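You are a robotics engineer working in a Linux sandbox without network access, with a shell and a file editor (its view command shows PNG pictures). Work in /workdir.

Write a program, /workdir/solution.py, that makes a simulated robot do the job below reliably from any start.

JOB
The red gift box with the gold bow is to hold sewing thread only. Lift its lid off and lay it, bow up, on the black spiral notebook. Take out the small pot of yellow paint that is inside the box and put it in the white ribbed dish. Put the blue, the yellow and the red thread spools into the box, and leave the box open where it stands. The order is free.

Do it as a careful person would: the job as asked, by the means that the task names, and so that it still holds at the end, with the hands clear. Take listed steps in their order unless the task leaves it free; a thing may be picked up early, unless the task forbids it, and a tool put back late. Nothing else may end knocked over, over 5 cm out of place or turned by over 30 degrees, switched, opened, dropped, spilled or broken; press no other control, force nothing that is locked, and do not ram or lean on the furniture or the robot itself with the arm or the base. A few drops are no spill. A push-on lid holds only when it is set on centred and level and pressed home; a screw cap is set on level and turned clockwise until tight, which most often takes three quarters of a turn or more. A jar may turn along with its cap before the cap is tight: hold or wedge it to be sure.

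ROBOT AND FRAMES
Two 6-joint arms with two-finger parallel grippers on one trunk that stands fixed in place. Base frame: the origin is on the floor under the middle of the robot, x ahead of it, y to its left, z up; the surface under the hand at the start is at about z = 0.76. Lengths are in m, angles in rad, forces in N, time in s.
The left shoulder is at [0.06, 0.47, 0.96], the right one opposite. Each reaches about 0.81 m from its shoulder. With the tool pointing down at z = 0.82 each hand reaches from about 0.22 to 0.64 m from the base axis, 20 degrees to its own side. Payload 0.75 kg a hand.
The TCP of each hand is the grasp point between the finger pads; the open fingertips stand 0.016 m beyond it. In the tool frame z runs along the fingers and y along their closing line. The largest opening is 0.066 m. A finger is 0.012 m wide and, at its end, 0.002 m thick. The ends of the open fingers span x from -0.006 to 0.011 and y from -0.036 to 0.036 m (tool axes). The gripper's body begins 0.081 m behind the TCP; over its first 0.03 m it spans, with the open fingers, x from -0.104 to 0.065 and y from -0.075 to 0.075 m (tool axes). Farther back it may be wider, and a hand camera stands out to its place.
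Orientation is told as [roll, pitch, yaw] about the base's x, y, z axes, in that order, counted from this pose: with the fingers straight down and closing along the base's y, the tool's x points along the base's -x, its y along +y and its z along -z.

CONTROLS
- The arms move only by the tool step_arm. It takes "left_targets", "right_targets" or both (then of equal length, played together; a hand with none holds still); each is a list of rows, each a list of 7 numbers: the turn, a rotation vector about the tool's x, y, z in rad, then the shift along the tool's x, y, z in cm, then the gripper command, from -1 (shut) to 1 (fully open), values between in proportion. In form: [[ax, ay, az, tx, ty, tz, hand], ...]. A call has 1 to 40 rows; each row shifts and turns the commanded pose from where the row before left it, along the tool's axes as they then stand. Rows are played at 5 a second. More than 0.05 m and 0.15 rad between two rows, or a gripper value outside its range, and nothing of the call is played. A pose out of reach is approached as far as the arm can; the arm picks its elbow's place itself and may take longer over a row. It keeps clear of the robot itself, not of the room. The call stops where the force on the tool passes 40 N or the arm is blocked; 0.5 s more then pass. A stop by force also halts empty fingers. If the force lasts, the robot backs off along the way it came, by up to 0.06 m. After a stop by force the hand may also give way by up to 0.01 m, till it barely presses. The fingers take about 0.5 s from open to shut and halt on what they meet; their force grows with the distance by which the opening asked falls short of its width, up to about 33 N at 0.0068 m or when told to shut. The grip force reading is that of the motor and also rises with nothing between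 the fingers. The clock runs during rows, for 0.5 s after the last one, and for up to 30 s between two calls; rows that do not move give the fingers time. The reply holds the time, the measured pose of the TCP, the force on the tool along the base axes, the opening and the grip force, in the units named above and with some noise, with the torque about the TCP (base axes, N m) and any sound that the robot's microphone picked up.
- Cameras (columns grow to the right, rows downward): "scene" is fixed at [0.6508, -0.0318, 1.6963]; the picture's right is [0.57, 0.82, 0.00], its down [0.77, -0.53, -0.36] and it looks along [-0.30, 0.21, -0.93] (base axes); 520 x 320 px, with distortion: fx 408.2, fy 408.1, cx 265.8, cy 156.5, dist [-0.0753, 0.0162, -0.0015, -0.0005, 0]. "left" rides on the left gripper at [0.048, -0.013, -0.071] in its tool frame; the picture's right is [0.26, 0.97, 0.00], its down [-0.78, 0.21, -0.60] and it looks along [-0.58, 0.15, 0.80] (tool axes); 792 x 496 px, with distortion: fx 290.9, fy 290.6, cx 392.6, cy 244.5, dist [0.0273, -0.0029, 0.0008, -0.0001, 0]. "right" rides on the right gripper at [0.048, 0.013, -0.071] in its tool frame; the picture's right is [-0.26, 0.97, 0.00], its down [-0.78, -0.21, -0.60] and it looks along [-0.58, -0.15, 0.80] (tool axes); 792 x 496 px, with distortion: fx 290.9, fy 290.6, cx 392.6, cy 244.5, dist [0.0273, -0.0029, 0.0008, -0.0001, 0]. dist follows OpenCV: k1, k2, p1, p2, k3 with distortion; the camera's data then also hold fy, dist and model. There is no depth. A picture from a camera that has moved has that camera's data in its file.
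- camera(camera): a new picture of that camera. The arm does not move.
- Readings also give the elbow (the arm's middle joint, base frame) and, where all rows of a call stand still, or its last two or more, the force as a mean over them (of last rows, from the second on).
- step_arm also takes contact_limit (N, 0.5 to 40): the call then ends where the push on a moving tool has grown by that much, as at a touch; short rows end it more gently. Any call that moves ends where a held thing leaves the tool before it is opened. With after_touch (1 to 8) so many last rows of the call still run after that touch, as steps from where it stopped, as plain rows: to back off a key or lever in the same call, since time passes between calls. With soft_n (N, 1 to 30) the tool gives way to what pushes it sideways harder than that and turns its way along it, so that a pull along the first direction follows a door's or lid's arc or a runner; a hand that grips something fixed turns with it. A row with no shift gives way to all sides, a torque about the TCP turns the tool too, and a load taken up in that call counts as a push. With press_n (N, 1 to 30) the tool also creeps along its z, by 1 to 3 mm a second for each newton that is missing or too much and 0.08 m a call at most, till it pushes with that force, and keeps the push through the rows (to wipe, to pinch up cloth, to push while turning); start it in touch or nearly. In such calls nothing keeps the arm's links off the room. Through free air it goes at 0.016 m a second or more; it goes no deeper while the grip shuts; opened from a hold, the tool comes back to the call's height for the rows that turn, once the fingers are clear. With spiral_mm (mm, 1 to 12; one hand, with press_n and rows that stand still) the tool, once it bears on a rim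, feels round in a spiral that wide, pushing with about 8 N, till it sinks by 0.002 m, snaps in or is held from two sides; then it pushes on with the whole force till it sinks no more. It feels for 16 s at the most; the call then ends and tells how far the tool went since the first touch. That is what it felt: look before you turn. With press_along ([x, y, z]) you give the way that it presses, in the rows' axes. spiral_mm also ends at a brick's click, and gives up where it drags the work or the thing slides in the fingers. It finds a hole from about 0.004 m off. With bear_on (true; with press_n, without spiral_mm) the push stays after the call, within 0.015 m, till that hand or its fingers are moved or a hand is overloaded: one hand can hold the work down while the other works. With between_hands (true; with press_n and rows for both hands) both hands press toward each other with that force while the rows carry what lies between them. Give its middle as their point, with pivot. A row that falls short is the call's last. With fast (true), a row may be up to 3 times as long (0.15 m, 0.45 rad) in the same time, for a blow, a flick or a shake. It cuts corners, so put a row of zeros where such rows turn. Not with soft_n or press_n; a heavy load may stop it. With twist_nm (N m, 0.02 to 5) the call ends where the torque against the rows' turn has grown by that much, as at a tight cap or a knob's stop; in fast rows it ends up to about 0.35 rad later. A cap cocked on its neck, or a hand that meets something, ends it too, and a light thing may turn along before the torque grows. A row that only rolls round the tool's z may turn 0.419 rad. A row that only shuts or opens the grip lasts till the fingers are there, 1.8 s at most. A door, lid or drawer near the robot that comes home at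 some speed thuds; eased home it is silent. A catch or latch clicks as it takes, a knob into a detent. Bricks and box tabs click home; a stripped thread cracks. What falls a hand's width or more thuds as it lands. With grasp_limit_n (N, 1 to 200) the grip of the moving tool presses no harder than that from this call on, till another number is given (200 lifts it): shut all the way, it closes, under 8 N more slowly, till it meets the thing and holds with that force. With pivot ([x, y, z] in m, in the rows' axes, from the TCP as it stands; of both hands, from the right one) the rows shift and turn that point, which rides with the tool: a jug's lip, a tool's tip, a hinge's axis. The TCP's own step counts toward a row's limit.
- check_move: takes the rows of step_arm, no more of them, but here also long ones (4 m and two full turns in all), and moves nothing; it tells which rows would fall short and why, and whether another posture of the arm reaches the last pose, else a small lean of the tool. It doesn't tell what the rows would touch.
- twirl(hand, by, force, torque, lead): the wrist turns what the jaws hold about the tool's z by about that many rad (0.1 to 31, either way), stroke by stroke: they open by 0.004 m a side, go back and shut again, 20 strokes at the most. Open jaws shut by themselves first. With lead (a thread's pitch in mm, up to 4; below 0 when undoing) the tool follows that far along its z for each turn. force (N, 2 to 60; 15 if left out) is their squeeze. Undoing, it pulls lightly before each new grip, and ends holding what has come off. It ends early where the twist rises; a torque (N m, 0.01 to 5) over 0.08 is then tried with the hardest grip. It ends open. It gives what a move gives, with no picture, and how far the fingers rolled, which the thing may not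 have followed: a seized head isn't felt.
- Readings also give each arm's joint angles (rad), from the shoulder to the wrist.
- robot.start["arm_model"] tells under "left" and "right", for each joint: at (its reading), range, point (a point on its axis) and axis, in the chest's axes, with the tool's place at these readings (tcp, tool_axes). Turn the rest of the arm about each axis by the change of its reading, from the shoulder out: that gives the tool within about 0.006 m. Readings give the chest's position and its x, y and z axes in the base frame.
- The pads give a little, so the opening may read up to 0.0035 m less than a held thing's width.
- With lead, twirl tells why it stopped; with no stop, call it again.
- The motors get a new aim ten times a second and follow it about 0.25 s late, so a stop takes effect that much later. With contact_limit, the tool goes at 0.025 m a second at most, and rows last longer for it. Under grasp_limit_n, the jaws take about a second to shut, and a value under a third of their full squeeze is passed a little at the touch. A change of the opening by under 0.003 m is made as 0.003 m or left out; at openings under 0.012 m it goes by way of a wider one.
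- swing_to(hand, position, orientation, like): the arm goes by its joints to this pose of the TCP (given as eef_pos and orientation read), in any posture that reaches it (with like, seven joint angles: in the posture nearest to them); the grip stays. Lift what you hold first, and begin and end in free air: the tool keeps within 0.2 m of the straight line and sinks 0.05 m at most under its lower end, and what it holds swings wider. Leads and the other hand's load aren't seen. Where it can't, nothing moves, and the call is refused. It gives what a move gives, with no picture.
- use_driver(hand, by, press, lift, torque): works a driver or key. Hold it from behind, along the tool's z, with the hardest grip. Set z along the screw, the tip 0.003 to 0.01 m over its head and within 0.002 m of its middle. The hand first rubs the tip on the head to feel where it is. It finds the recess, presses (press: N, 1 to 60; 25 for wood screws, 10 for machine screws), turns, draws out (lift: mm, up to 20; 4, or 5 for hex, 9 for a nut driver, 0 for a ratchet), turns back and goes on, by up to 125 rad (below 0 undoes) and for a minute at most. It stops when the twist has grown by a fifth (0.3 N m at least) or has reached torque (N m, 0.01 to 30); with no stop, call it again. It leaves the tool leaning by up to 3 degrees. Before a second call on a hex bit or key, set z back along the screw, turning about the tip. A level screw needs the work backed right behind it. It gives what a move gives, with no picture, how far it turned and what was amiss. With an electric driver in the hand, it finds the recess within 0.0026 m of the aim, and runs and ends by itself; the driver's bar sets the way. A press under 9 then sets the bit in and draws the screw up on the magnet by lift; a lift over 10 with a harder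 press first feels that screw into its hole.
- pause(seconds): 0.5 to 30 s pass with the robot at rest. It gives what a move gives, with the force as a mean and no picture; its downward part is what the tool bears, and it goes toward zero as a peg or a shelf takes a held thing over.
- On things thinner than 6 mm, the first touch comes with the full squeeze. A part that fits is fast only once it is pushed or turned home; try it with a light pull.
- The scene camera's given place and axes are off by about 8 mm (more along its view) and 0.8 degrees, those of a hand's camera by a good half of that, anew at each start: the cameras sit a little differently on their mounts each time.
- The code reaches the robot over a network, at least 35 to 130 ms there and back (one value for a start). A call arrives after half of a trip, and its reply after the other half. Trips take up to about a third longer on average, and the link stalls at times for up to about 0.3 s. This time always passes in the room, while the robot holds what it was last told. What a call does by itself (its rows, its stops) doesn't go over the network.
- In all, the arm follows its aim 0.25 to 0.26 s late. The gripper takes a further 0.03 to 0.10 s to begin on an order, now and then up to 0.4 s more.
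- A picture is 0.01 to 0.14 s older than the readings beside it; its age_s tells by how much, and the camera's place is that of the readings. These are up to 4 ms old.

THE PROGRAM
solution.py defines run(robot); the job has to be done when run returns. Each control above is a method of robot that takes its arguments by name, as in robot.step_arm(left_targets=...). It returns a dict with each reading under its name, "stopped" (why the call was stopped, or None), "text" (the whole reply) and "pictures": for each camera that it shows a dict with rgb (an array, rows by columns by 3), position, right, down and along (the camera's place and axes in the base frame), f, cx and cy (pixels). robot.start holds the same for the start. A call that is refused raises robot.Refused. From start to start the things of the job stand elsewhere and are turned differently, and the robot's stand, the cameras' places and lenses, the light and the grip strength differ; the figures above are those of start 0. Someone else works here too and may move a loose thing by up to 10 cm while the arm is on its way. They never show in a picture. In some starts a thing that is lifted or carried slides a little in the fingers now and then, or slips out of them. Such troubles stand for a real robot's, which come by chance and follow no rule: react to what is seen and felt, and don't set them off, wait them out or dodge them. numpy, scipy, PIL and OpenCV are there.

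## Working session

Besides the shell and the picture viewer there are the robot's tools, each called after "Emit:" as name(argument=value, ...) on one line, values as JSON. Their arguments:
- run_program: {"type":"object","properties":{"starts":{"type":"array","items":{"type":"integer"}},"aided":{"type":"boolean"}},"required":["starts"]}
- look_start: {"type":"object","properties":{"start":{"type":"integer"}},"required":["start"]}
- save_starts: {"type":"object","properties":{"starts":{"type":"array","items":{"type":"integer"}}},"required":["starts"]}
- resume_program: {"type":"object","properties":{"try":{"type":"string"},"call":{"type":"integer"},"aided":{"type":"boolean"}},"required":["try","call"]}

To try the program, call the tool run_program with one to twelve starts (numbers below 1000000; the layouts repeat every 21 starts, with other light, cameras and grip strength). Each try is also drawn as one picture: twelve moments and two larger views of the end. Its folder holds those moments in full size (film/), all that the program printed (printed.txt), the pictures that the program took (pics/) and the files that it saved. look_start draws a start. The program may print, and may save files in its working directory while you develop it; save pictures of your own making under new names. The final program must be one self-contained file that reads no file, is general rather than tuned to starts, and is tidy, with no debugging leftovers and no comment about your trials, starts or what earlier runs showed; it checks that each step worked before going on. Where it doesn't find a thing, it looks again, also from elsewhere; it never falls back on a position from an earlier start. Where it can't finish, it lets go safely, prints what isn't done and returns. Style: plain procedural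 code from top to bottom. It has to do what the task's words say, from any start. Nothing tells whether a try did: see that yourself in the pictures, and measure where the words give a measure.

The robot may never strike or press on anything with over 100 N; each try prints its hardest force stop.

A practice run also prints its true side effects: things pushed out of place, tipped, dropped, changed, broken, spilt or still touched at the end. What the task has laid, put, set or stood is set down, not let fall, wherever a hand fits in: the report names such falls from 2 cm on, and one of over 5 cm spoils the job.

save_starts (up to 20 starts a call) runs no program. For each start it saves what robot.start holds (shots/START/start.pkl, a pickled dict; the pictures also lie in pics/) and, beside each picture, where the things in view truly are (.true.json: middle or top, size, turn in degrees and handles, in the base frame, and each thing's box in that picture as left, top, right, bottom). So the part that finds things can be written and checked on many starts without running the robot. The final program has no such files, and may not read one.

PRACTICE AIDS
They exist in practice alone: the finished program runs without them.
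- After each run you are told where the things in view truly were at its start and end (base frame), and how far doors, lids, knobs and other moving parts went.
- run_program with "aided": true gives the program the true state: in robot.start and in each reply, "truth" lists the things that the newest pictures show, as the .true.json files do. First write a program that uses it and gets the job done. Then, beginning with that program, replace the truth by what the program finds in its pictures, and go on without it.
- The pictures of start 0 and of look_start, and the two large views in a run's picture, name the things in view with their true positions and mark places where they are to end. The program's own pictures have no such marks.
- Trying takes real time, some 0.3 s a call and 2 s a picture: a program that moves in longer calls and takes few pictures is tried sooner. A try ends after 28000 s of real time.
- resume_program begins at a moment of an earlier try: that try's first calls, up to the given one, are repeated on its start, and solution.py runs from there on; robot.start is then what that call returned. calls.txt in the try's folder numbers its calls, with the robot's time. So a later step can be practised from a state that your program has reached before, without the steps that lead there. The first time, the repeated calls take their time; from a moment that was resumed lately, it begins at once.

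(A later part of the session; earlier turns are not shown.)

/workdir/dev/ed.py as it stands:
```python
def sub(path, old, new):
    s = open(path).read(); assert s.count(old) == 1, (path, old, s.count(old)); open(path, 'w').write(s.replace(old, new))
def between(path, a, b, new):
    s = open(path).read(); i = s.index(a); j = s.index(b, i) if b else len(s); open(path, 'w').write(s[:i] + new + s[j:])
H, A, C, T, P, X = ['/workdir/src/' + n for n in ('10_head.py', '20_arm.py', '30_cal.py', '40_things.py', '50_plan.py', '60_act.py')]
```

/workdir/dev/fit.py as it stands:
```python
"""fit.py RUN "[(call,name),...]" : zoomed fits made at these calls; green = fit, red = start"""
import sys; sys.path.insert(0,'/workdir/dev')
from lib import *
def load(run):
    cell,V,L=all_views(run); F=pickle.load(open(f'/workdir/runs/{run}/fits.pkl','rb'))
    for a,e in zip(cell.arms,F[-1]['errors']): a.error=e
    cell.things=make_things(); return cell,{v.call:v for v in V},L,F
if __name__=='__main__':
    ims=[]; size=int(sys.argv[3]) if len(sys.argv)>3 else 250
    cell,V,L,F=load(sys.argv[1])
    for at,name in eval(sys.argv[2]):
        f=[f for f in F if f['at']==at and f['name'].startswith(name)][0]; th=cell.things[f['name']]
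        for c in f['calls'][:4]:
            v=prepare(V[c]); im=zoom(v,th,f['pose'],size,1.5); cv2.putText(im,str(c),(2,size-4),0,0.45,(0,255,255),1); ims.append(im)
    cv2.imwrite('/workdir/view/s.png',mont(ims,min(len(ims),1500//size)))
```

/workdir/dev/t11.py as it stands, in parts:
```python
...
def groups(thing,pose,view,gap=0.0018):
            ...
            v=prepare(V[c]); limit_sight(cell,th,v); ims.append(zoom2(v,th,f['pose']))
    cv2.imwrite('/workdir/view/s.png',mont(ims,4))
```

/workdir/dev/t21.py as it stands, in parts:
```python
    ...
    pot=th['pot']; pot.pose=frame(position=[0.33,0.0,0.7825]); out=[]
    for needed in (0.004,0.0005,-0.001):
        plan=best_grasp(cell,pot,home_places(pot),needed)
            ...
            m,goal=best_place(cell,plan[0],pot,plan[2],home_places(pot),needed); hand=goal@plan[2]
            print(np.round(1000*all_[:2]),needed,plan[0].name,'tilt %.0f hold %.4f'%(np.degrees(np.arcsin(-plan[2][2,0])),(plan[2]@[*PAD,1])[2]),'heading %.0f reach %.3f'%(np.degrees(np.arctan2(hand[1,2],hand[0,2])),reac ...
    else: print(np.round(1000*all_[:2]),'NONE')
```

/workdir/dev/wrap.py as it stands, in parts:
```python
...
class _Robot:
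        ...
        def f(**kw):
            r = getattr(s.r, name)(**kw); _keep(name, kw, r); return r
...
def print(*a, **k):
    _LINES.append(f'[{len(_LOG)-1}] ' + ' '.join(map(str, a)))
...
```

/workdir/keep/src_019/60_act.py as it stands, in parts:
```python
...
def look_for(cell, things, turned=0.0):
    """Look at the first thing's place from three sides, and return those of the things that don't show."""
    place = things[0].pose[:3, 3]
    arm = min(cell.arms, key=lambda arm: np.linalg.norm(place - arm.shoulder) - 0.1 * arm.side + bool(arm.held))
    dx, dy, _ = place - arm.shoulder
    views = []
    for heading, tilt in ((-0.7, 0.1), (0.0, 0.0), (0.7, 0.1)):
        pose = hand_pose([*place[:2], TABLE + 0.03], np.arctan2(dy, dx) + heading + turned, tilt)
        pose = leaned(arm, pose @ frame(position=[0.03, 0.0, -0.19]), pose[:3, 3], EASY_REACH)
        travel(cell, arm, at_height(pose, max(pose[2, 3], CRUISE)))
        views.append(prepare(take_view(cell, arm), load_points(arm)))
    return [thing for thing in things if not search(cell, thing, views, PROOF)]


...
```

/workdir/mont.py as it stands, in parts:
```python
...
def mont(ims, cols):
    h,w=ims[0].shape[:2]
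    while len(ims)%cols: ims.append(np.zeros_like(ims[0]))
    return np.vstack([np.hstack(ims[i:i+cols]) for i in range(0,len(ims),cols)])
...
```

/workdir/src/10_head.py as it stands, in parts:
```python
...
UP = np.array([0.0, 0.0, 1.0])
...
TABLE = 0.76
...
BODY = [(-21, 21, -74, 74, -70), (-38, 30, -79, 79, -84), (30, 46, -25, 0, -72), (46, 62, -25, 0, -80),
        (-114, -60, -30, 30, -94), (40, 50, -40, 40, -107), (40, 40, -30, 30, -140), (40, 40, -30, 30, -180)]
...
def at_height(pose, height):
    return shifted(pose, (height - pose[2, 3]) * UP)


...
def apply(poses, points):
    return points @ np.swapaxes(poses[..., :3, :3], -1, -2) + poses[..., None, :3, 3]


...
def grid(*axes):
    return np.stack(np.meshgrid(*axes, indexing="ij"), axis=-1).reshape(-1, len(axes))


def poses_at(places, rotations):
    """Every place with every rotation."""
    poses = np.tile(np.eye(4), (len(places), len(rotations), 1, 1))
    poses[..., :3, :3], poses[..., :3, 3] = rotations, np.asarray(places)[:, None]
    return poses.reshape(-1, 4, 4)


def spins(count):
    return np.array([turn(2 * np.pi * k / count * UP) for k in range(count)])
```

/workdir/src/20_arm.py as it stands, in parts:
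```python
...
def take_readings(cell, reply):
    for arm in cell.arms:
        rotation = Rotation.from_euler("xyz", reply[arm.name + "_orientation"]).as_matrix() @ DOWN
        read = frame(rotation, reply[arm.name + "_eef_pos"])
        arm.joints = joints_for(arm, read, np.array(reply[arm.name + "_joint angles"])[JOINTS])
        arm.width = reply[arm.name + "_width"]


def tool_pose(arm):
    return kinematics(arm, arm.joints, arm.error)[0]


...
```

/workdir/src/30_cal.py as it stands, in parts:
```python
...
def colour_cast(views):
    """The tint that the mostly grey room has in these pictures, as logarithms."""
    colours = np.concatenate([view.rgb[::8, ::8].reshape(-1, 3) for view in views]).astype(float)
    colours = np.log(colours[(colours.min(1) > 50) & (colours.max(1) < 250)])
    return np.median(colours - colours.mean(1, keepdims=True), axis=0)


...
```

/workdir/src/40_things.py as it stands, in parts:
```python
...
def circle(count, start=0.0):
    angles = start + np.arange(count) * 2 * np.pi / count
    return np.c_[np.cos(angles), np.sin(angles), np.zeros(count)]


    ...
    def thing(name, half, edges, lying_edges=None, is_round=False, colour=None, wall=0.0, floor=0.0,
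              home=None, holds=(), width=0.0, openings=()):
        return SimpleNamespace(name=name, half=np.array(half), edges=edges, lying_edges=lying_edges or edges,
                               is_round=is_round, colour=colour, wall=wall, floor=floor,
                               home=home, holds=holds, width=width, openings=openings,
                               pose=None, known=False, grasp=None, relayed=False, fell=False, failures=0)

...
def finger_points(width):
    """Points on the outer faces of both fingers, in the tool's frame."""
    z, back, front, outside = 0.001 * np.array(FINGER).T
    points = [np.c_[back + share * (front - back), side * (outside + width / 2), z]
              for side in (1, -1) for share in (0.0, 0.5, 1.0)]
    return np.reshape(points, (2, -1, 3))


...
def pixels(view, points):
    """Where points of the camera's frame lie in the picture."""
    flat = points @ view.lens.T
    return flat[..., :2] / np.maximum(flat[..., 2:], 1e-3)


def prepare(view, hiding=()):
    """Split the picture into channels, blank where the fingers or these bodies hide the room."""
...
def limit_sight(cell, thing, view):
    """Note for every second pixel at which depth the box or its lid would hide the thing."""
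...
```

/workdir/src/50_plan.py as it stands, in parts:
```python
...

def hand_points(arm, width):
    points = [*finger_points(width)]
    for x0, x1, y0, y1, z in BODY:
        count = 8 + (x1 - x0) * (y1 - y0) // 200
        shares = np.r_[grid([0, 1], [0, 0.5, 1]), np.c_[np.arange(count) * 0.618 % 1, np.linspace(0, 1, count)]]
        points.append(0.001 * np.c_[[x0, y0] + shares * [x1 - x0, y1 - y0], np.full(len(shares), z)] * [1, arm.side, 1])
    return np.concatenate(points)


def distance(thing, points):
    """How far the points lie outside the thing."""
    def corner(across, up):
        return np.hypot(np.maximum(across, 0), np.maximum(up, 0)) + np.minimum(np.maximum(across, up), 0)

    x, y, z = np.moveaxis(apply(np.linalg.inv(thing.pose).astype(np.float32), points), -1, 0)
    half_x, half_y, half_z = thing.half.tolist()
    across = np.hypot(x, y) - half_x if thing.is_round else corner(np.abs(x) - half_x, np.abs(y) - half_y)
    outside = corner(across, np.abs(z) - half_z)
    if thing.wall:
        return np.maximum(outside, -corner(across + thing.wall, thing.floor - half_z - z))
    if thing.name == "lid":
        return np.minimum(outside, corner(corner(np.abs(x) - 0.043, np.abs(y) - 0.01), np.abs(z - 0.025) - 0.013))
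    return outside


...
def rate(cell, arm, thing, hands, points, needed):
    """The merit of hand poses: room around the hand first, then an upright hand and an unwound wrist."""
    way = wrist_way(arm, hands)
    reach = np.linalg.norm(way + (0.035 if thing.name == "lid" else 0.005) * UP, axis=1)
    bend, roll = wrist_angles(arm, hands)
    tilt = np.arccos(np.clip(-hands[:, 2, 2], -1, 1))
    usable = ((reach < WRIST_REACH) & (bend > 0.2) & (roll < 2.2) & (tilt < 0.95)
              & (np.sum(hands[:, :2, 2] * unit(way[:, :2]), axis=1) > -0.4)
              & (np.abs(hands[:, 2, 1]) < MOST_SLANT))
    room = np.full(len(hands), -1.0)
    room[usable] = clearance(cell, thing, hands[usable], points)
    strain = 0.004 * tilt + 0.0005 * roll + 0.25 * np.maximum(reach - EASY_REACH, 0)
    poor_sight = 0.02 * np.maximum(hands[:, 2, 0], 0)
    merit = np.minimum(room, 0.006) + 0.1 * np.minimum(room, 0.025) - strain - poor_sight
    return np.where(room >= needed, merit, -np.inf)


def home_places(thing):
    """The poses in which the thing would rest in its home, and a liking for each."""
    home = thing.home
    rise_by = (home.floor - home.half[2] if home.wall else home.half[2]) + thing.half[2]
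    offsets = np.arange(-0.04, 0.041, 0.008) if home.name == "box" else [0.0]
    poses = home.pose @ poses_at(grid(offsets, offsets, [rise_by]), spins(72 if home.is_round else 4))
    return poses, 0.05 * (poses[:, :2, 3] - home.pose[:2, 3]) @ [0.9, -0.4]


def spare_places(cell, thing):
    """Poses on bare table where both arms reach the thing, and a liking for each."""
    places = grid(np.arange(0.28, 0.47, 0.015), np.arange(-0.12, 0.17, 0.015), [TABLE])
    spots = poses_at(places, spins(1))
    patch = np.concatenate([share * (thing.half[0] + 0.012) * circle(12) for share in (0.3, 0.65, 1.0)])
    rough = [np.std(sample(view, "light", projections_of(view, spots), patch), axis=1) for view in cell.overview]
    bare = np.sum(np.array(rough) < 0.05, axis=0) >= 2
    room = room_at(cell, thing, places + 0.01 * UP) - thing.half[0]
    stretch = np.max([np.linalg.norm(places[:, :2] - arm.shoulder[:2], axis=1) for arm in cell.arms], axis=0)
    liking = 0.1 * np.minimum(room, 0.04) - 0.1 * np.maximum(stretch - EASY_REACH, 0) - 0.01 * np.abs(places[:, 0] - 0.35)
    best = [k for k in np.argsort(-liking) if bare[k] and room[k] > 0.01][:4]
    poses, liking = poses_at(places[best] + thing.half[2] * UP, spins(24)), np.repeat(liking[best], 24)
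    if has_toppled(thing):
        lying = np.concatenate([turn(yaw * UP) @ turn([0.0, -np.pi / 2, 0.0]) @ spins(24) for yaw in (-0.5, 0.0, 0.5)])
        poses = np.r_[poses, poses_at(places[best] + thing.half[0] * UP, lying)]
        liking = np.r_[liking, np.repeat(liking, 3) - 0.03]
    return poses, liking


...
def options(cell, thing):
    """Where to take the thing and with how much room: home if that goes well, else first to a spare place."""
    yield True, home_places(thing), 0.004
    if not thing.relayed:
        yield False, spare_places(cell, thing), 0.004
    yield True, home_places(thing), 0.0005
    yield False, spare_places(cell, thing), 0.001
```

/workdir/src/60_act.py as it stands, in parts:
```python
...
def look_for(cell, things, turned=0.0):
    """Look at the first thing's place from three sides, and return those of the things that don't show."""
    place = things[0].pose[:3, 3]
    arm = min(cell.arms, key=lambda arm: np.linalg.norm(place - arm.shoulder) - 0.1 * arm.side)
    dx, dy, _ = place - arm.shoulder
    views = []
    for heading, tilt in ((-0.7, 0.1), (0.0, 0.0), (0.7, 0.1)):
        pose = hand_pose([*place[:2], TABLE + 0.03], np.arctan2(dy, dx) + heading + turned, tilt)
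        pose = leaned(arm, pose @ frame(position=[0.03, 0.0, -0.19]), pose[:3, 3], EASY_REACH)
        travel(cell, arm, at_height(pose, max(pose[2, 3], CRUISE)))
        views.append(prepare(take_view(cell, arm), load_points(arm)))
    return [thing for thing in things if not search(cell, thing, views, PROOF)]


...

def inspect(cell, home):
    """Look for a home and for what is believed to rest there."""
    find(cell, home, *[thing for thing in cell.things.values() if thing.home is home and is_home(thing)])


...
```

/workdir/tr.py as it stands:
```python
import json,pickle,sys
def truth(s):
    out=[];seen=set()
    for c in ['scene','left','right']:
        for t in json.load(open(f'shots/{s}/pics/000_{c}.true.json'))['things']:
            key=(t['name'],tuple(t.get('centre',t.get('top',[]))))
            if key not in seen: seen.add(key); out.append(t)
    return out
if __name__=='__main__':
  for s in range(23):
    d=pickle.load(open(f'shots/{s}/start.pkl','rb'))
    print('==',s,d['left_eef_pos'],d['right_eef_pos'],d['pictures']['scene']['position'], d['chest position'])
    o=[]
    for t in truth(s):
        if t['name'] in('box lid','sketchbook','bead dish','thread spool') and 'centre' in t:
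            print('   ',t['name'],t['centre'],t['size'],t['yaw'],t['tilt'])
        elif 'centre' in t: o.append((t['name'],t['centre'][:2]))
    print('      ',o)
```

Emit:
run_program(starts=[122,143,164,185,206,227], aided=true)

```text
start 122: the program ran to its end; ended at 517 s after 326 calls; force stops 0; side effects: none; picture: runs/022_start122/film.png
truly, at the start (base frame, m): box lid middle [0.5, 0.1, 0.857], turned -90.0 degrees; sketchbook middle [0.44, 0.277, 0.766], turned -79.0 degrees; bead dish top [0.631, 0.066, 0.768], turned 103.0 degrees; thread spool middle [0.326, 0.018, 0.781], turned -120.0 degrees; thread spool middle [0.44, -0.039, 0.781], turned 48.0 degrees; thread spool middle [0.329, 0.078, 0.781], turned 86.0 degrees; spare gift box middle [0.5, 0.1, 0.808], turned -90.0 degrees; silicone finger cap middle [0.548, 0.407, 0.767], turned 161.0 degrees; moss bag middle [0.339, -0.25, 0.77]; silicone finger cap middle [0.6, 0.423, 0.767], turned -137.0 degrees; bead dish middle [0.631, 0.066, 0.783], turned 103.0 degrees; display base middle [0.55, -0.135, 0.766], turned -90.0 degrees
truly, at the end (base frame, m): box lid middle [0.438, 0.282, 0.799], turned 10.0 degrees; sketchbook middle [0.44, 0.277, 0.766], turned -79.0 degrees; yellow paint pot middle [0.629, 0.062, 0.789], turned -68.0 degrees; bead dish top [0.628, 0.065, 0.768], turned 100.0 degrees; thread spool middle [0.493, 0.093, 0.785], turned -157.0 degrees; spare box top [0.491, 0.104, 0.764], turned -99.0 degrees; thread spool middle [0.531, 0.097, 0.785], turned 99.0 degrees; thread spool middle [0.495, 0.136, 0.785], turned 43.0 degrees; moss bag middle [0.339, -0.25, 0.77]; silicone finger cap middle [0.548, 0.407, 0.767], turned 161.0 degrees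; silicone finger cap middle [0.6, 0.423, 0.767], turned -137.0 degrees; spare gift box middle [0.491, 0.104, 0.808], turned -99.0 degrees
truly, parts that move: doll head turns from 0 (shut) to 90 (open) degrees: 0 at the start, 0 to 0 on the way, 0 at the end; glue gun trigger turns from 0 (shut) to 17 (open) degrees: -0 at the start, -0 to -0 on the way, -0 at the end; glue gun switch slides from 0 (shut) to 8 (open) mm: 8 at the start, 8 to 8 on the way, 8 at the end; doll right arm turns from 0 (shut) to 60 (open) degrees: -0 at the start, -0 to -0 on the way, -0 at the end

start 143: the program ran to its end; ended at 509 s after 320 calls; force stops 0; side effects: none; picture: runs/022_start143/film.png
truly, at the start (base frame, m): box lid middle [0.5, 0.1, 0.857], turned -90.0 degrees; sketchbook middle [0.44, 0.277, 0.766], turned -79.0 degrees; bead dish top [0.631, 0.066, 0.768], turned 103.0 degrees; thread spool middle [0.326, 0.018, 0.781], turned -120.0 degrees; thread spool middle [0.44, -0.039, 0.781], turned 48.0 degrees; thread spool middle [0.329, 0.078, 0.781], turned 86.0 degrees; spare gift box middle [0.5, 0.1, 0.808], turned -90.0 degrees; moss bag middle [0.339, -0.25, 0.77]; display base middle [0.55, -0.135, 0.766], turned -90.0 degrees; bead dish middle [0.631, 0.066, 0.783], turned 103.0 degrees
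truly, at the end (base frame, m): box lid middle [0.441, 0.277, 0.799], turned 11.0 degrees; sketchbook middle [0.44, 0.277, 0.766], turned -79.0 degrees; yellow paint pot middle [0.633, 0.064, 0.789], turned -31.0 degrees; bead dish top [0.631, 0.066, 0.768], turned 103.0 degrees; thread spool middle [0.493, 0.104, 0.785], turned -157.0 degrees; spare box top [0.493, 0.103, 0.764], turned -98.0 degrees; thread spool middle [0.534, 0.098, 0.785], turned 105.0 degrees; thread spool middle [0.488, 0.064, 0.785], turned 43.0 degrees; moss bag middle [0.339, -0.25, 0.77]; silicone finger cap middle [0.548, 0.407, 0.767], turned 161.0 degrees; silicone finger cap middle [0.6, 0.423, 0.767], turned -137.0 degrees; spare gift box middle [0.493, 0.103, 0.808], turned -98.0 degrees; paint rag middle [0.608, -0.367, 0.761], its own corners [[0.498, -0.274, 0.761], [0.513, -0.471, 0.761], [0.711, -0.457, 0.761], [0.696, -0.26, 0.761]], 100% lying open
truly, parts that move: doll head turns from 0 (shut) to 90 (open) degrees: 0 at the start, 0 to 0 on the way, 0 at the end; doll right arm turns from 0 (shut) to 60 (open) degrees: -0 at the start, -0 to -0 on the way, -0 at the end; glue gun trigger turns from 0 (shut) to 17 (open) degrees: -0 at the start, -0 to -0 on the way, -0 at the end

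start 164: the program ran to its end; ended at 1592 s after 940 calls; force stops 0; side effects: none; picture: runs/022_start164/film.png
truly, at the start (base frame, m): box lid middle [0.5, 0.1, 0.857], turned -90.0 degrees; sketchbook middle [0.44, 0.277, 0.766], turned -78.0 degrees; bead dish top [0.631, 0.066, 0.768], turned 103.0 degrees; thread spool middle [0.326, 0.018, 0.781], turned -120.0 degrees; thread spool middle [0.44, -0.039, 0.781], turned 48.0 degrees; thread spool middle [0.329, 0.078, 0.781], turned 86.0 degrees; moss bag middle [0.339, -0.25, 0.77]; display base middle [0.55, -0.135, 0.766], turned -90.0 degrees; spare gift box middle [0.5, 0.1, 0.808], turned -90.0 degrees; bead dish middle [0.631, 0.066, 0.783], turned 103.0 degrees
truly, at the end (base frame, m): box lid middle [0.444, 0.271, 0.799], turned 11.0 degrees; sketchbook middle [0.44, 0.277, 0.766], turned -79.0 degrees; yellow paint pot middle [0.349, -0.019, 0.781], turned -64.0 degrees; bead dish top [0.631, 0.066, 0.768], turned 103.0 degrees; thread spool middle [0.503, 0.114, 0.785], turned -151.0 degrees; spare box top [0.501, 0.099, 0.764], turned -92.0 degrees; thread spool middle [0.541, 0.096, 0.785], turned 116.0 degrees; thread spool middle [0.469, 0.1, 0.785], turned 140.0 degrees; moss bag middle [0.339, -0.25, 0.77]; silicone finger cap middle [0.548, 0.408, 0.767], turned 161.0 degrees; silicone finger cap middle [0.6, 0.423, 0.767], turned -137.0 degrees
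truly, parts that move: doll head turns from 0 (shut) to 90 (open) degrees: 0 at the start, 0 to 0 on the way, 0 at the end; doll right arm turns from 0 (shut) to 60 (open) degrees: -0 at the start, -0 to -0 on the way, -0 at the end; glue gun trigger turns from 0 (shut) to 17 (open) degrees: -0 at the start, -0 to -0 on the way, -0 at the end; doll left arm turns from 0 (shut) to 60 (open) degrees: -0 at the start, -0 to -0 on the way, -0 at the end
[208] Trouble: the dish was not found.
[461] Trouble: the dish was not found.
[586] Trouble: the dish was not found.
[698] Trouble: the dish was not found.
[811] Trouble: the dish was not found.
[924] Trouble: the dish was not found.
[940] Not done: the pot is not set in its place, the dish.

start 185: the program ran to its end; ended at 992 s after 617 calls; force stops 0; side effects: none; picture: runs/022_start185/film.png
truly, at the start (base frame, m): box lid middle [0.5, 0.1, 0.857], turned -90.0 degrees; sketchbook middle [0.44, 0.277, 0.766], turned -79.0 degrees; bead dish top [0.631, 0.066, 0.768], turned 103.0 degrees; thread spool middle [0.326, 0.018, 0.781], turned -120.0 degrees; thread spool middle [0.44, -0.039, 0.781], turned 48.0 degrees; thread spool middle [0.329, 0.078, 0.781], turned 86.0 degrees; spare gift box middle [0.5, 0.1, 0.808], turned -90.0 degrees; moss bag middle [0.339, -0.25, 0.77]; display base middle [0.55, -0.135, 0.766], turned -90.0 degrees
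truly, at the end (base frame, m): box lid middle [0.438, 0.282, 0.799], turned 9.0 degrees; sketchbook middle [0.44, 0.277, 0.766], turned -79.0 degrees; yellow paint pot middle [0.636, 0.063, 0.789], turned 56.0 degrees; bead dish top [0.631, 0.066, 0.768], turned 103.0 degrees; thread spool middle [0.493, 0.109, 0.785], turned -155.0 degrees; spare box top [0.492, 0.102, 0.764], turned -98.0 degrees; thread spool middle [0.534, 0.096, 0.785], turned 110.0 degrees; thread spool middle [0.49, 0.07, 0.785], turned 45.0 degrees; moss bag middle [0.339, -0.25, 0.77]; silicone finger cap middle [0.548, 0.407, 0.767], turned 161.0 degrees; silicone finger cap middle [0.6, 0.423, 0.767], turned -137.0 degrees; spare gift box middle [0.492, 0.102, 0.808], turned -98.0 degrees
truly, parts that move: doll head turns from 0 (shut) to 90 (open) degrees: 0 at the start, 0 to 0 on the way, 0 at the end; doll right arm turns from 0 (shut) to 60 (open) degrees: -0 at the start, -0 to -0 on the way, -0 at the end; glue gun trigger turns from 0 (shut) to 17 (open) degrees: -0 at the start, -0 to -0 on the way, -0 at the end; glue gun switch slides from 0 (shut) to 8 (open) mm: 8 at the start, 8 to 8 on the way, 8 at the end
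[213] Trouble: the dish was not found.
[407] Trouble: something is in the way down for the pot.
[526] Trouble: the dish was not found.

start 206: the program ran to its end; ended at 501 s after 323 calls; force stops 0; side effects: none; picture: runs/022_start206/film.png
truly, at the start (base frame, m): box lid middle [0.5, 0.1, 0.857], turned -90.0 degrees; sketchbook middle [0.44, 0.277, 0.766], turned -79.0 degrees; bead dish top [0.631, 0.066, 0.768], turned 103.0 degrees; thread spool middle [0.326, 0.018, 0.781], turned -120.0 degrees; thread spool middle [0.44, -0.039, 0.781], turned 48.0 degrees; thread spool middle [0.329, 0.078, 0.781], turned 86.0 degrees; spare gift box middle [0.5, 0.1, 0.808], turned -90.0 degrees; moss bag middle [0.339, -0.25, 0.77]; silicone finger cap middle [0.548, 0.407, 0.767], turned 161.0 degrees; display base middle [0.55, -0.135, 0.766], turned -90.0 degrees
truly, at the end (base frame, m): box lid middle [0.442, 0.272, 0.799], turned 12.0 degrees; sketchbook middle [0.44, 0.277, 0.766], turned -79.0 degrees; yellow paint pot middle [0.626, 0.063, 0.789], turned -23.0 degrees; bead dish top [0.628, 0.065, 0.768], turned 100.0 degrees; thread spool middle [0.489, 0.096, 0.785], turned -154.0 degrees; spare box top [0.488, 0.104, 0.764], turned -97.0 degrees; thread spool middle [0.526, 0.097, 0.785], turned 106.0 degrees; thread spool middle [0.49, 0.137, 0.785], turned 44.0 degrees; moss bag middle [0.339, -0.25, 0.77]; silicone finger cap middle [0.548, 0.407, 0.767], turned 161.0 degrees; silicone finger cap middle [0.6, 0.423, 0.767], turned -137.0 degrees; spare gift box middle [0.488, 0.104, 0.808], turned -97.0 degrees; paint rag middle [0.608, -0.367, 0.761], its own corners [[0.498, -0.274, 0.761], [0.513, -0.471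, 0.761], [0.711, -0.457, 0.761], [0.696, -0.26, 0.761]], 100% lying open
truly, parts that move: doll head turns from 0 (shut) to 90 (open) degrees: 0 at the start, 0 to 0 on the way, 0 at the end; doll right arm turns from 0 (shut) to 60 (open) degrees: -0 at the start, -0 to -0 on the way, -0 at the end; glue gun trigger turns from 0 (shut) to 17 (open) degrees: -0 at the start, -0 to -0 on the way, -0 at the end; glue gun switch slides from 0 (shut) to 8 (open) mm: 8 at the start, 8 to 8 on the way, 8 at the end; doll right leg turns from 0 (shut) to 80 (open) degrees: 0 at the start, 0 to 0 on the way, 0 at the end

start 227: the program ran to its end; ended at 643 s after 434 calls; force stops 0; side effects: none; picture: runs/022_start227/film.png
truly, at the start (base frame, m): box lid middle [0.5, 0.1, 0.857], turned -90.0 degrees; sketchbook middle [0.44, 0.277, 0.766], turned -78.0 degrees; bead dish top [0.631, 0.066, 0.768], turned 103.0 degrees; thread spool middle [0.326, 0.018, 0.781], turned -120.0 degrees; thread spool middle [0.44, -0.039, 0.781], turned 48.0 degrees; thread spool middle [0.329, 0.078, 0.781], turned 86.0 degrees; moss bag middle [0.339, -0.25, 0.77]; spare gift box middle [0.5, 0.1, 0.808], turned -90.0 degrees; display base middle [0.55, -0.135, 0.766], turned -90.0 degrees; silicone finger cap middle [0.548, 0.408, 0.767], turned 161.0 degrees; bead dish middle [0.631, 0.066, 0.783], turned 103.0 degrees; silicone finger cap middle [0.6, 0.423, 0.767], turned -137.0 degrees
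truly, at the end (base frame, m): box lid middle [0.442, 0.276, 0.799], turned 11.0 degrees; sketchbook middle [0.44, 0.277, 0.766], turned -78.0 degrees; yellow paint pot middle [0.633, 0.066, 0.789], turned -3.0 degrees; bead dish top [0.63, 0.066, 0.768], turned 102.0 degrees; thread spool middle [0.493, 0.121, 0.785], turned -144.0 degrees; spare box top [0.492, 0.104, 0.764], turned -97.0 degrees; thread spool middle [0.535, 0.101, 0.785], turned 112.0 degrees; thread spool middle [0.49, 0.072, 0.785], turned 45.0 degrees; moss bag middle [0.339, -0.25, 0.77]; silicone finger cap middle [0.548, 0.408, 0.767], turned 161.0 degrees; silicone finger cap middle [0.6, 0.423, 0.767], turned -137.0 degrees; spare gift box middle [0.492, 0.104, 0.808], turned -97.0 degrees
truly, parts that move: doll head turns from 0 (shut) to 90 (open) degrees: 0 at the start, 0 to 0 on the way, 0 at the end; doll right arm turns from 0 (shut) to 60 (open) degrees: -0 at the start, -0 to -0 on the way, -0 at the end; glue gun trigger turns from 0 (shut) to 17 (open) degrees: -0 at the start, -0 to -0 on the way, -0 at the end; doll right leg turns from 0 (shut) to 80 (open) degrees: 0 at the start, 0 to 0 on the way, 0 at the end
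[154] Trouble: something is in the way down for the pot.
[344] Trouble: something is in the way down for the pot.
```

```bash
cd /workdir && for r in runs/022_*; do echo == $r; grep -E "dish|plan pot|Trouble" $r/notes.txt | cut -c1-110 | head -14; grep -A12 "plan pot.*home" $r/notes.txt | grep "at place" ; done
```

```text
== runs/022_start122
[30]  . search dish 0 14 [0.6352 0.0738 0.7832] tilt 0 sure 0.76
[74]  . plan pot left spare 0.004 tilt 3 hold 0.0050
[119]  . plan pot left home 0.0005 tilt 42 hold 0.0125
[147]  . glance dish [-1.8 -0.2 -0.1] sure 0.60
[164]  . search dish 1 3 [0.6311 0.0734 0.7838] tilt 0 sure 1.01
[319]  . search dish 1 3 [0.6311 0.0734 0.7838] tilt 0 sure 1.00
[153]  . at place [ 3.2 -1.   8.3] [-1.5 -0.6  0.7] True
== runs/022_start143
[30]  . search dish 0 14 [0.6345 0.0726 0.783 ] tilt 0 sure 0.80
[77]  . plan pot left spare 0.004 tilt 3 hold 0.0050
[121]  . plan pot left home 0.0005 tilt 42 hold 0.0160
[148]  . glance dish [ 2.6 -1.4  0. ] sure 0.50
[166]  . search dish 1 3 [0.6341 0.0728 0.7837] tilt 0 sure 1.02
[313]  . search dish 1 3 [0.6337 0.0733 0.7844] tilt 0 sure 1.02
[155]  . at place [ 1.3 -1.   5.5] [-0.8 -0.2  0.7] True
== runs/022_start164
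[30]  . search dish 0 14 [0.6354 0.0735 0.7835] tilt 0 sure 0.77
[76]  . plan pot left spare 0.004 tilt 3 hold 0.0050
[122]  . plan pot left home 0.0005 tilt 39 hold 0.0160
[149]  . glance dish [ 0.2 -1.6 -0. ] sure 0.31
[156]  . search dish 1 3 [0.6091 0.0636 0.7811] tilt 0 sure 0.24
[162]  . search dish 0 3 [0.6096 0.0613 0.7839] tilt 0 sure 0.22
[185]  . search dish 0 3 [0.5451 0.1597 0.7773] tilt 0 sure 0.21
[208]  . search dish 0 3 [0.6338 0.0731 0.7859] tilt 0 sure 0.49
[208] Trouble: the dish was not found.
[367]  . search dish 0 3 [0.6352 0.0732 0.7835] tilt 0 sure 0.84
[367]  . plan pot left home 0.0005 tilt 39 hold 0.0160
[396]  . glance dish [ 0.1 -1.7  0. ] sure 0.23
[403]  . search dish 1 3 [0.6102 0.0759 0.7812] tilt 0 sure 0.26
[409]  . search dish 0 3 [0.5361 0.1629 0.7807] tilt 0 sure 0.18
== runs/022_start185
[30]  . search dish 0 14 [0.6358 0.0748 0.7832] tilt 0 sure 0.75
[75]  . plan pot left spare 0.004 tilt 3 hold 0.0050
[119]  . plan pot left home 0.0005 tilt 42 hold 0.0160
[148]  . glance dish [-0.4 -0.1  0. ] sure 0.34
[155]  . search dish 1 3 [0.6191 0.0672 0.7842] tilt 0 sure 0.30
[161]  . search dish 0 3 [0.528  0.1561 0.7789] tilt 0 sure 0.18
[184]  . search dish 0 3 [0.6085 0.0722 0.7768] tilt 0 sure 0.28
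[207]  . search dish 0 3 [0.6073 0.0697 0.7828] tilt 0 sure 0.27
[213]  . search dish 0 3 [0.6084 0.0689 0.7731] tilt 0 sure 0.22
[213] Trouble: the dish was not found.
[374]  . search dish 0 3 [0.6353 0.0748 0.7842] tilt 0 sure 0.86
[374]  . plan pot left home 0.0005 tilt 42 hold 0.0125
[403]  . glance dish [ 1.4 -0.3  0. ] sure 0.41
[407] Trouble: something is in the way down for the pot.
[407]  . at place [ 6.5 -0.7 32.5] [-2.3 -1.2  1.1] True
[423]  . at place [ 0.3 -0.4  2.4] [-0.4 -0.2  0.3] False
[587]  . at place [2.5 0.1 7.2] [-0.6 -0.6  0.7] True
== runs/022_start206
[30]  . search dish 0 14 [0.6364 0.0748 0.784 ] tilt 0 sure 0.77
[78]  . plan pot left spare 0.004 tilt 3 hold 0.0050
[124]  . plan pot left home 0.0005 tilt 42 hold 0.0160
[152]  . glance dish [-1.4  0.8 -0.1] sure 0.42
[170]  . search dish 1 3 [0.633  0.075  0.7846] tilt 0 sure 1.01
[316]  . search dish 1 3 [0.6329 0.075  0.7845] tilt 0 sure 1.00
[159]  . at place [ 1.7 -0.2  7.2] [-1.3 -0.2  0.8] True
== runs/022_start227
[30]  . search dish 0 14 [0.6351 0.0742 0.784 ] tilt 0 sure 0.77
[76]  . plan pot left spare 0.004 tilt 3 hold 0.0050
[121]  . plan pot left home 0.0005 tilt 39 hold 0.0125
[150]  . glance dish [ 0.5 -0.4  0. ] sure 0.36
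[154] Trouble: something is in the way down for the pot.
[313]  . plan pot left home 0.0005 tilt 42 hold 0.0160
[340]  . glance dish [-1.9 -0.  -0.1] sure 0.47
[344] Trouble: something is in the way down for the pot.
[370]  . plan pot left home 0.0005 tilt 39 hold 0.0125
[397]  . glance dish [2.5 0.5 0.1] sure 0.55
[415]  . search dish 1 3 [0.6343 0.0738 0.7839] tilt 0 sure 1.01
[427]  . search dish 1 3 [0.6342 0.0736 0.7839] tilt 0 sure 1.01
[154]  . at place [ 7.3 -1.8 28.9] [-1.4 -1.8  0.4] True
[169]  . at place [ 0.3 -0.2  0.4] [-0.1  0.  -0. ] False
[344]  . at place [ 4.9 -0.4 27.7] [-1.8 -0.7  0.9] True
[359]  . at place [-0.2 -0.3  1.1] [-0.1  0.2  0.2] False
[404]  . at place [1.6 0.3 6.3] [-1.8 -2.3  0.6] True
```

```bash
cd /workdir && cat > dev/t22.py <<'E'
import sys; sys.path.insert(0,'/workdir/dev')
from t11 import *
np.set_printoptions(precision=1)
for run,ats in (('022_start227',(154,344,404)),('022_start185',(407,587)),('022_start122',(153,)),('022_start143',(155,)),('022_start206',(159,)),('020_start101',(170,))):
    cell,V,L,F=load(run); arm=cell.arms[0]
    for at in ats:
        box=[f for f in F if f['name']=='box' and not f['held'] and f['at']<at and len(f['calls'])==3][-1]['pose']
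        c0=max(c for c in V if c<at); print(run,at)
        for c in range(c0+2,at+1):
            take_readings(cell,L[c][2]); T=tool_pose(arm)
            k=np.argmax([ (box[:3,:3]@n)[0] for n in circle(4)]); n=circle(4)[k]
            line=apply(np.linalg.inv(T)@box,0.0637*n+0.0485*UP+np.outer([-0.06,0.06],np.cross(UP,n)))
            p=[1000*(line[0]+(y-line[0,1])/(line[1,1]-line[0,1])*(line[1]-line[0])) for y in (-0.025,-0.013,0.0)]
            print('   ',c,'z %.4f'%T[2,3],'tilt %.0f head %.0f'%(np.degrees(np.arccos(-T[2,2])),np.degrees(np.arctan2(T[1,2],T[0,2]))),*p,'Fz',L[c][2]['left_ft_force'][2])
E
OMP_NUM_THREADS=1 python dev/t22.py
```

```text
022_start227 154
    152 z 0.8540 tilt 40 head -35 [ 45.6 -25.  -41.7] [ 52.1 -13.  -47.1] [ 59.2   0.  -53. ] Fz 4.2
    153 z 0.8404 tilt 40 head -35 [ 37.8 -25.  -53.3] [ 44.3 -13.  -58.8] [ 51.3  -0.  -64.8] Fz 6.0
    154 z 0.8401 tilt 42 head -35 [ 42.4 -25.  -59.7] [ 48.7 -13.  -65.2] [ 55.6   0.  -71.3] Fz 8.2
022_start227 344
    342 z 0.8572 tilt 42 head -30 [ 40.9 -25.  -36.1] [ 46.2 -13.  -40.9] [ 51.8  -0.  -46.1] Fz 4.8
    343 z 0.8427 tilt 43 head -30 [ 31.  -25.  -46.9] [ 36.1 -13.  -51.6] [ 41.6   0.  -56.8] Fz 6.8
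    344 z 0.8410 tilt 44 head -31 [ 33.2 -25.  -52.2] [ 38.  -13.  -57.1] [ 43.1   0.  -62.5] Fz 14.0
022_start227 404
    399 z 0.8545 tilt 42 head -16 [ 41.8 -25.  -39.5] [ 44.  -13.  -41.9] [ 46.5   0.  -44.6] Fz 3.2
    400 z 0.8395 tilt 42 head -16 [ 33.  -25.  -51.6] [ 35.2 -13.  -54.1] [ 37.7   0.  -56.7] Fz 5.2
    401 z 0.8207 tilt 41 head -16 [ 20.5 -25.  -64. ] [ 22.7 -13.  -66.3] [ 25.1   0.  -68.9] Fz 5.0
    402 z 0.8192 tilt 42 head -17 [ 19.9 -25.  -66.6] [ 22.2 -13.  -69. ] [ 24.6   0.  -71.7] Fz 7.4
    403 z 0.8172 tilt 42 head -17 [ 19.  -25.  -68.9] [ 21.  -13.  -71.3] [ 23.3   0.  -73.9] Fz 10.9
    404 z 0.8163 tilt 41 head -16 [ 18.4 -25.  -68.9] [ 20.5 -13.  -71.3] [ 22.8   0.  -73.8] Fz 10.7
022_start185 407
    405 z 0.8530 tilt 42 head -36 [ 44.1 -25.  -44.8] [ 50.  -13.  -50.2] [ 56.3   0.  -56. ] Fz 5.0
    406 z 0.8430 tilt 43 head -35 [ 40.4 -25.  -56.7] [ 46. -13. -62.] [ 52.    0.  -67.8] Fz 8.8
    407 z 0.8419 tilt 44 head -36 [ 40.8 -25.  -60.4] [ 46.  -13.  -65.9] [ 51.6   0.  -71.9] Fz 16.9
022_start185 587
    582 z 0.8567 tilt 42 head -15 [ 46.9 -25.  -43.2] [ 48.9 -13.  -45.1] [ 51.2   0.  -47.2] Fz 3.0
    583 z 0.8388 tilt 42 head -15 [ 33.7 -25.  -54.5] [ 35.8 -13.  -56.4] [ 38.    0.  -58.5] Fz 6.3
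    584 z 0.8243 tilt 42 head -16 [ 23.6 -25.  -65.2] [ 25.8 -13.  -67.1] [ 28.2   0.  -69.2] Fz 4.8
    585 z 0.8215 tilt 42 head -15 [ 22.5 -25.  -68.1] [ 24.5 -13.  -70. ] [ 26.7   0.  -72.1] Fz 8.9
    586 z 0.8196 tilt 43 head -16 [ 22.  -25.  -70.8] [ 24.  -13.  -72.9] [ 26.2   0.  -75.1] Fz 11.6
    587 z 0.8188 tilt 43 head -15 [ 21.5 -25.  -71.5] [ 23.4 -13.  -73.4] [ 25.5   0.  -75.5] Fz 12.6
022_start122 153
    149 z 0.8553 tilt 42 head -15 [ 44.5 -25.  -41.3] [ 46.8 -13.  -43.5] [ 49.3   0.  -45.9] Fz 2.8
    150 z 0.8400 tilt 42 head -15 [ 33.6 -25.  -51.8] [ 35.8 -13.  -54. ] [ 38.2   0.  -56.4] Fz 7.1
    151 z 0.8223 tilt 42 head -15 [ 22.4 -25.  -65.8] [ 24.8 -13.  -68. ] [ 27.3   0.  -70.3] Fz 6.8
    152 z 0.8201 tilt 43 head -15 [ 22.2 -25.  -69. ] [ 24.6 -13.  -71.2] [ 27.1   0.  -73.6] Fz 8.9
    153 z 0.8177 tilt 43 head -16 [ 20.5 -25.  -70.7] [ 22.6 -13.  -73.1] [ 24.8   0.  -75.6] Fz 11.8
022_start143 155
    150 z 0.8544 tilt 41 head -25 [ 45.6 -25.  -43. ] [ 49.5 -13.  -46.5] [ 53.7   0.  -50.3] Fz 2.8
    151 z 0.8392 tilt 42 head -25 [ 36.8 -25.  -55.9] [ 40.6 -13.  -59.5] [ 44.7   0.  -63.3] Fz 4.9
    152 z 0.8259 tilt 43 head -25 [ 26.6 -25.  -65.8] [ 30.4 -13.  -69.4] [ 34.5   0.  -73.3] Fz 3.8
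    153 z 0.8228 tilt 42 head -25 [ 25.7 -25.  -68.6] [ 29.6 -13.  -72.2] [ 33.7  -0.  -76. ] Fz 3.8
    154 z 0.8203 tilt 43 head -26 [ 24.1 -25.  -71. ] [ 27.8 -13.  -74.7] [ 31.9  -0.  -78.7] Fz 8.5
    155 z 0.8187 tilt 42 head -25 [ 22.9 -25.  -71.6] [ 26.5 -13.  -75.2] [ 30.4   0.  -79.1] Fz 7.9
022_start206 159
    154 z 0.8553 tilt 42 head -14 [ 41.9 -25.  -40.3] [ 44.4 -13.  -42.4] [ 47.1   0.  -44.7] Fz 3.6
    155 z 0.8412 tilt 43 head -15 [ 32.8 -25.  -51. ] [ 35.  -13.  -53.3] [ 37.4   0.  -55.8] Fz 7.0
    156 z 0.8245 tilt 42 head -15 [ 21.5 -25.  -63.1] [ 24.  -13.  -65.4] [ 26.7   0.  -67.8] Fz 0.6
    157 z 0.8223 tilt 42 head -15 [ 21.5 -25.  -66. ] [ 23.9 -13.  -68.2] [ 26.4   0.  -70.6] Fz 6.0
    158 z 0.8196 tilt 43 head -15 [ 19.7 -25.  -68.4] [ 21.8 -13.  -70.7] [ 24.    0.  -73.2] Fz 9.8
    159 z 0.8187 tilt 42 head -15 [ 18.8 -25.  -68.3] [ 20.9 -13.  -70.6] [ 23.2   0.  -73. ] Fz 13.0
020_start101 170
    165 z 0.8544 tilt 41 head -25 [ 44.5 -25.  -43. ] [ 48.7 -13.  -46.7] [ 53.2   0.  -50.6] Fz 3.6
    166 z 0.8419 tilt 43 head -25 [ 37.7 -25.  -55.7] [ 41.7 -13.  -59.5] [ 46.1   0.  -63.6] Fz 5.3
    167 z 0.8252 tilt 42 head -25 [ 24.5 -25.  -65.3] [ 28.6 -13.  -69.1] [ 33.1   0.  -73.2] Fz 5.0
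    168 z 0.8234 tilt 43 head -25 [ 23.9 -25.  -67.6] [ 28.  -13.  -71.4] [ 32.3   0.  -75.5] Fz 6.9
    169 z 0.8207 tilt 43 head -25 [ 22.7 -25.  -70.2] [ 26.6 -13.  -74. ] [ 30.9   0.  -78.2] Fz 10.9
    170 z 0.8200 tilt 43 head -25 [ 23.2 -25.  -72.2] [ 27.2 -13.  -76.1] [ 31.6   0.  -80.3] Fz 12.4
```

```bash
cd /workdir && python - <<'E'
import sys; sys.path.insert(0,'dev')
from ed import *
sub(X," - 0.1 * arm.side)"," - 0.1 * arm.side + bool(arm.held))")
between(P,"def hand_points","def distance",'''def along(corners, step=0.005):
    """Points on the way through the corners, too close together for a thin wall to pass between them."""
    lengths = np.r_[0, np.cumsum(np.linalg.norm(np.diff(corners, axis=0), axis=1))]
    marks = np.union1d(lengths, np.arange(0, lengths[-1], step))
    return np.transpose([np.interp(marks, lengths, axis) for axis in np.transpose(corners)])


def hand_points(arm, width):
    """Points on the edges of the fingers and of the hand's body."""
    outlines = [0.001 * np.c_[[x0, x1, x1, x0, x0], arm.side * np.array([y0, y0, y1, y1, y0]), [z] * 5]
                for x0, x1, y0, y1, z in BODY]
    return np.concatenate([along(line) for line in [*finger_points(width).reshape(6, -1, 3), *outlines]])


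''')
sub(P,'''    merit = np.minimum(room, 0.006) + 0.1 * np.minimum(room, 0.025) - strain - poor_sight
''','''    merit = np.interp(room, [-0.003, 0.001, 0.006, 0.025], [-0.03, 0.001, 0.0066, 0.0085]) - strain - poor_sight
''')
between(P,"def home_places","def spare_places",'''def home_places(thing):
    """The poses in which to release the thing in its home, and a liking for each.

    Where the hand doesn't fit in any lower, the pot may be released a little above the dish's floor.
    """
    home = thing.home
    rise_by = (home.floor - home.half[2] if home.wall else home.half[2]) + thing.half[2]
    across = np.arange(-0.04, 0.041, 0.008) if home.name == "box" else [0.0]
    offsets = grid(across, across, np.arange(0.0, 0.01, 0.003) if home.name == "dish" else [0.0])
    poses = home.pose @ poses_at(offsets + rise_by * UP, spins(72 if home.is_round else 4))
    return poses, (poses - home.pose)[:, :3, 3] @ [0.045, -0.02, -1.0] + rise_by


''')
sub(P,"yield True, home_places(thing), 0.0005","yield True, home_places(thing), 0.001")
sub(X,'''            inspect(cell, home)
            found_anew = True
''','''            inspect(cell, home)
            home.pose, found_anew = at_height(home.pose, TABLE + home.half[2]), True
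''')
E
sed -i 's/for needed in (0.004,0.0005,-0.001)/for needed in (0.004,0.001,-0.001)/; s/reach_of(plan\[0\],hand))); break/reach_of(plan[0],hand)),"up %.0f"%(1000*(goal[2,3]-th["dish"].pose[2,3]-0.0075))); break/' dev/t21.py
time (OMP_NUM_THREADS=1 python dev/t21.py 17 30 > /tmp/a & OMP_NUM_THREADS=1 python dev/t21.py 1 30 >/tmp/b; wait); paste /tmp/a /tmp/b; python -c "
import sys; sys.path.insert(0,'dev')
from lib import *
print(len(hand_points(SimpleNamespace(side=1),0.04)))"
```

```text
[ 1. -1.] 0.004 left tilt 39 hold 0.0160 heading -12 reach 0.584 up 9	[ 1. -1.] 0.004 right tilt 48 hold 0.0160 heading 40 reach 0.572 up 3
[-9. -4.] 0.004 left tilt 36 hold 0.0160 heading -12 reach 0.587 up 9	[-9. -4.] 0.004 right tilt 42 hold 0.0160 heading 40 reach 0.574 up 3
[3. 7.] 0.004 left tilt 36 hold 0.0160 heading -12 reach 0.589 up 9	[3. 7.] 0.004 right tilt 51 hold 0.0160 heading 40 reach 0.571 up 3
[-6. -3.] 0.004 left tilt 42 hold 0.0160 heading -7 reach 0.579 up 9	[-6. -3.] 0.004 right tilt 45 hold 0.0160 heading 40 reach 0.571 up 3
[-5. -1.] 0.004 left tilt 36 hold 0.0160 heading -12 reach 0.589 up 9	[-5. -1.] 0.004 right tilt 45 hold 0.0160 heading 40 reach 0.577 up 3
[-2. 10.] 0.004 left tilt 39 hold 0.0160 heading -7 reach 0.583 up 6	[-2. 10.] 0.004 right tilt 48 hold 0.0160 heading 40 reach 0.575 up 3
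[-9.  3.] 0.001 left tilt 39 hold 0.0160 heading -12 reach 0.575 up 6	[-9.  3.] 0.004 right tilt 45 hold 0.0160 heading 40 reach 0.572 up 3
[-3.  2.] 0.001 left tilt 39 hold 0.0160 heading -17 reach 0.578 up 9	[-3.  2.] 0.004 right tilt 45 hold 0.0160 heading 40 reach 0.575 up 3
[ 7. -4.] 0.004 left tilt 42 hold 0.0160 heading -12 reach 0.586 up 6	[ 7. -4.] 0.004 right tilt 48 hold 0.0160 heading 40 reach 0.574 up 3
[-4. -3.] 0.001 left tilt 42 hold 0.0160 heading -2 reach 0.588 up 6	[-4. -3.] 0.004 right tilt 45 hold 0.0160 heading 40 reach 0.575 up 3
[-2. 11.] 0.001 left tilt 33 hold 0.0160 heading -17 reach 0.588 up 3	[-2. 11.] 0.004 right tilt 51 hold 0.0160 heading 40 reach 0.570 up 3
[-10.   4.] 0.004 left tilt 36 hold 0.0160 heading -12 reach 0.584 up 9	[-10.   4.] 0.004 right tilt 45 hold 0.0160 heading 40 reach 0.572 up 3
[-16.   3.] 0.004 left tilt 33 hold 0.0160 heading -12 reach 0.586 up 9	[-16.   3.] 0.004 right tilt 45 hold 0.0160 heading 45 reach 0.569 up 3
[5. 6.] 0.004 left tilt 42 hold 0.0160 heading -12 reach 0.578 up 9	[5. 6.] 0.004 right tilt 48 hold 0.0160 heading 40 reach 0.576 up 3
[-10.   2.] 0.004 left tilt 39 hold 0.0160 heading -12 reach 0.575 up 9	[-10.   2.] 0.004 right tilt 45 hold 0.0160 heading 40 reach 0.572 up 3
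[ 7. 10.] 0.004 left tilt 42 hold 0.0160 heading -7 reach 0.582 up 9	[ 7. 10.] 0.004 right tilt 51 hold 0.0160 heading 40 reach 0.576 up 3
[ 2. -3.] 0.001 left tilt 45 hold 0.0160 heading -2 reach 0.589 up 6	[ 2. -3.] 0.004 right tilt 48 hold 0.0160 heading 40 reach 0.571 up 3
[-4. -0.] 0.004 left tilt 36 hold 0.0160 heading -17 reach 0.586 up 9	[-4. -0.] 0.004 right tilt 45 hold 0.0160 heading 40 reach 0.571 up 3
[-4. -2.] 0.004 left tilt 39 hold 0.0160 heading -12 reach 0.579 up 6	[-4. -2.] 0.004 right tilt 45 hold 0.0160 heading 40 reach 0.574 up 3
[0. 6.] 0.004 left tilt 39 hold 0.0160 heading -7 reach 0.583 up 9	[0. 6.] 0.004 right tilt 48 hold 0.0160 heading 40 reach 0.574 up 3
[-1. -7.] 0.004 left tilt 39 hold 0.0160 heading -12 reach 0.589 up 9	[-1. -7.] 0.004 right tilt 45 hold 0.0160 heading 40 reach 0.572 up 3
[ -3. -14.] 0.001 left tilt 42 hold 0.0160 heading -12 reach 0.581 up 9	[ -3. -14.] 0.004 right tilt 45 hold 0.0160 heading 40 reach 0.567 up 3
[-3.  4.] 0.001 left tilt 36 hold 0.0160 heading -12 reach 0.587 up 6	[-3.  4.] 0.004 right tilt 48 hold 0.0160 heading 40 reach 0.572 up 3
[-9. -3.] 0.004 left tilt 36 hold 0.0160 heading -12 reach 0.586 up 9	[-9. -3.] 0.004 right tilt 45 hold 0.0160 heading 40 reach 0.568 up 3
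[-0. -4.] 0.004 left tilt 42 hold 0.0160 heading -12 reach 0.577 up 9	[-0. -4.] 0.004 right tilt 45 hold 0.0160 heading 40 reach 0.572 up 3
[10.  7.] 0.004 left tilt 42 hold 0.0160 heading -7 reach 0.586 up 9	[10.  7.] 0.004 right tilt 51 hold 0.0160 heading 40 reach 0.573 up 3
[-9. -8.] 0.001 left tilt 36 hold 0.0160 heading -12 reach 0.588 up 6	[-9. -8.] 0.004 right tilt 42 hold 0.0160 heading 40 reach 0.574 up 3
[-3. 12.] 0.004 left tilt 42 hold 0.0160 heading -7 reach 0.573 up 9	[-3. 12.] 0.004 right tilt 48 hold 0.0160 heading 40 reach 0.574 up 3
[ 7. -6.] 0.004 left tilt 45 hold 0.0160 heading -12 reach 0.580 up 9	[ 7. -6.] 0.004 right tilt 48 hold 0.0160 heading 40 reach 0.571 up 3
[-3. -7.] 0.001 left tilt 42 hold 0.0160 heading -12 reach 0.578 up 9	[-3. -7.] 0.004 right tilt 45 hold 0.0160 heading 40 reach 0.569 up 3
544
real	0m34.971s
user	0m54.629s
sys	0m0.724s
```

```bash
cd /workdir && python - <<'E'
import sys; sys.path.insert(0,'dev')
from ed import *
sub(P,"[-0.003, 0.001, 0.006, 0.025], [-0.03, 0.001,","[-0.002, 0.001, 0.006, 0.025], [-0.06, 0.001,")
sub(P,"yield True, home_places(thing), 0.001","yield True, home_places(thing), -0.001 if thing.relayed else 0.001")
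E
cat > dev/t23.py <<'E'
import sys; sys.path.insert(0,'/workdir/dev')
from t11 import *
ims=[]
for run,at,name in eval(sys.argv[1]):
    cell,V,L,F=load(run); vs=list(V.values())[:14]
    for a in cell.arms: a.cast=colour_cast([v for v in vs if v.arm is a])
    fs=[f for f in F if f['name']=='box' and not f['held'] and f['at']<=at]
    if fs: cell.things['box'].pose,cell.things['box'].known=fs[-1]['pose'],True
    f=[f for f in F if f['at']==at and f['name']==name and not f['held']][0]; th=cell.things[name]
    for c in f['calls'][:3]:
        v=prepare(V[c]); limit_sight(cell,th,v)
        im=np.ascontiguousarray(v.rgb[:,:,::-1]); g,marks=groups(th,f['pose'],v)
        for p,x in marks:
            q=pixels(v,apply(np.linalg.inv(v.camera)@f['pose'],p[None])[0]); cv2.circle(im,(int(q[0]),int(q[1])),3,(0,255,0) if x>0.6 else (0,255,255) if x>0.25 else (255,0,255),-1)
        cv2.putText(im,'%s %d '%(run[9:],c)+' '.join(g),(2,16),0,0.6,(255,255,0),2); ims.append(cv2.resize(im,None,fx=0.65,fy=0.65,interpolation=cv2.INTER_AREA))
cv2.imwrite('/workdir/view/s.png',mont(ims,3))
E
OMP_NUM_THREADS=1 python dev/t23.py "[('022_start164',149,'dish'),('022_start185',148,'dish'),('022_start122',147,'dish'),('022_start164',156,'dish'),('022_start164',367,'dish')]"
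```

```text
(no output)
```

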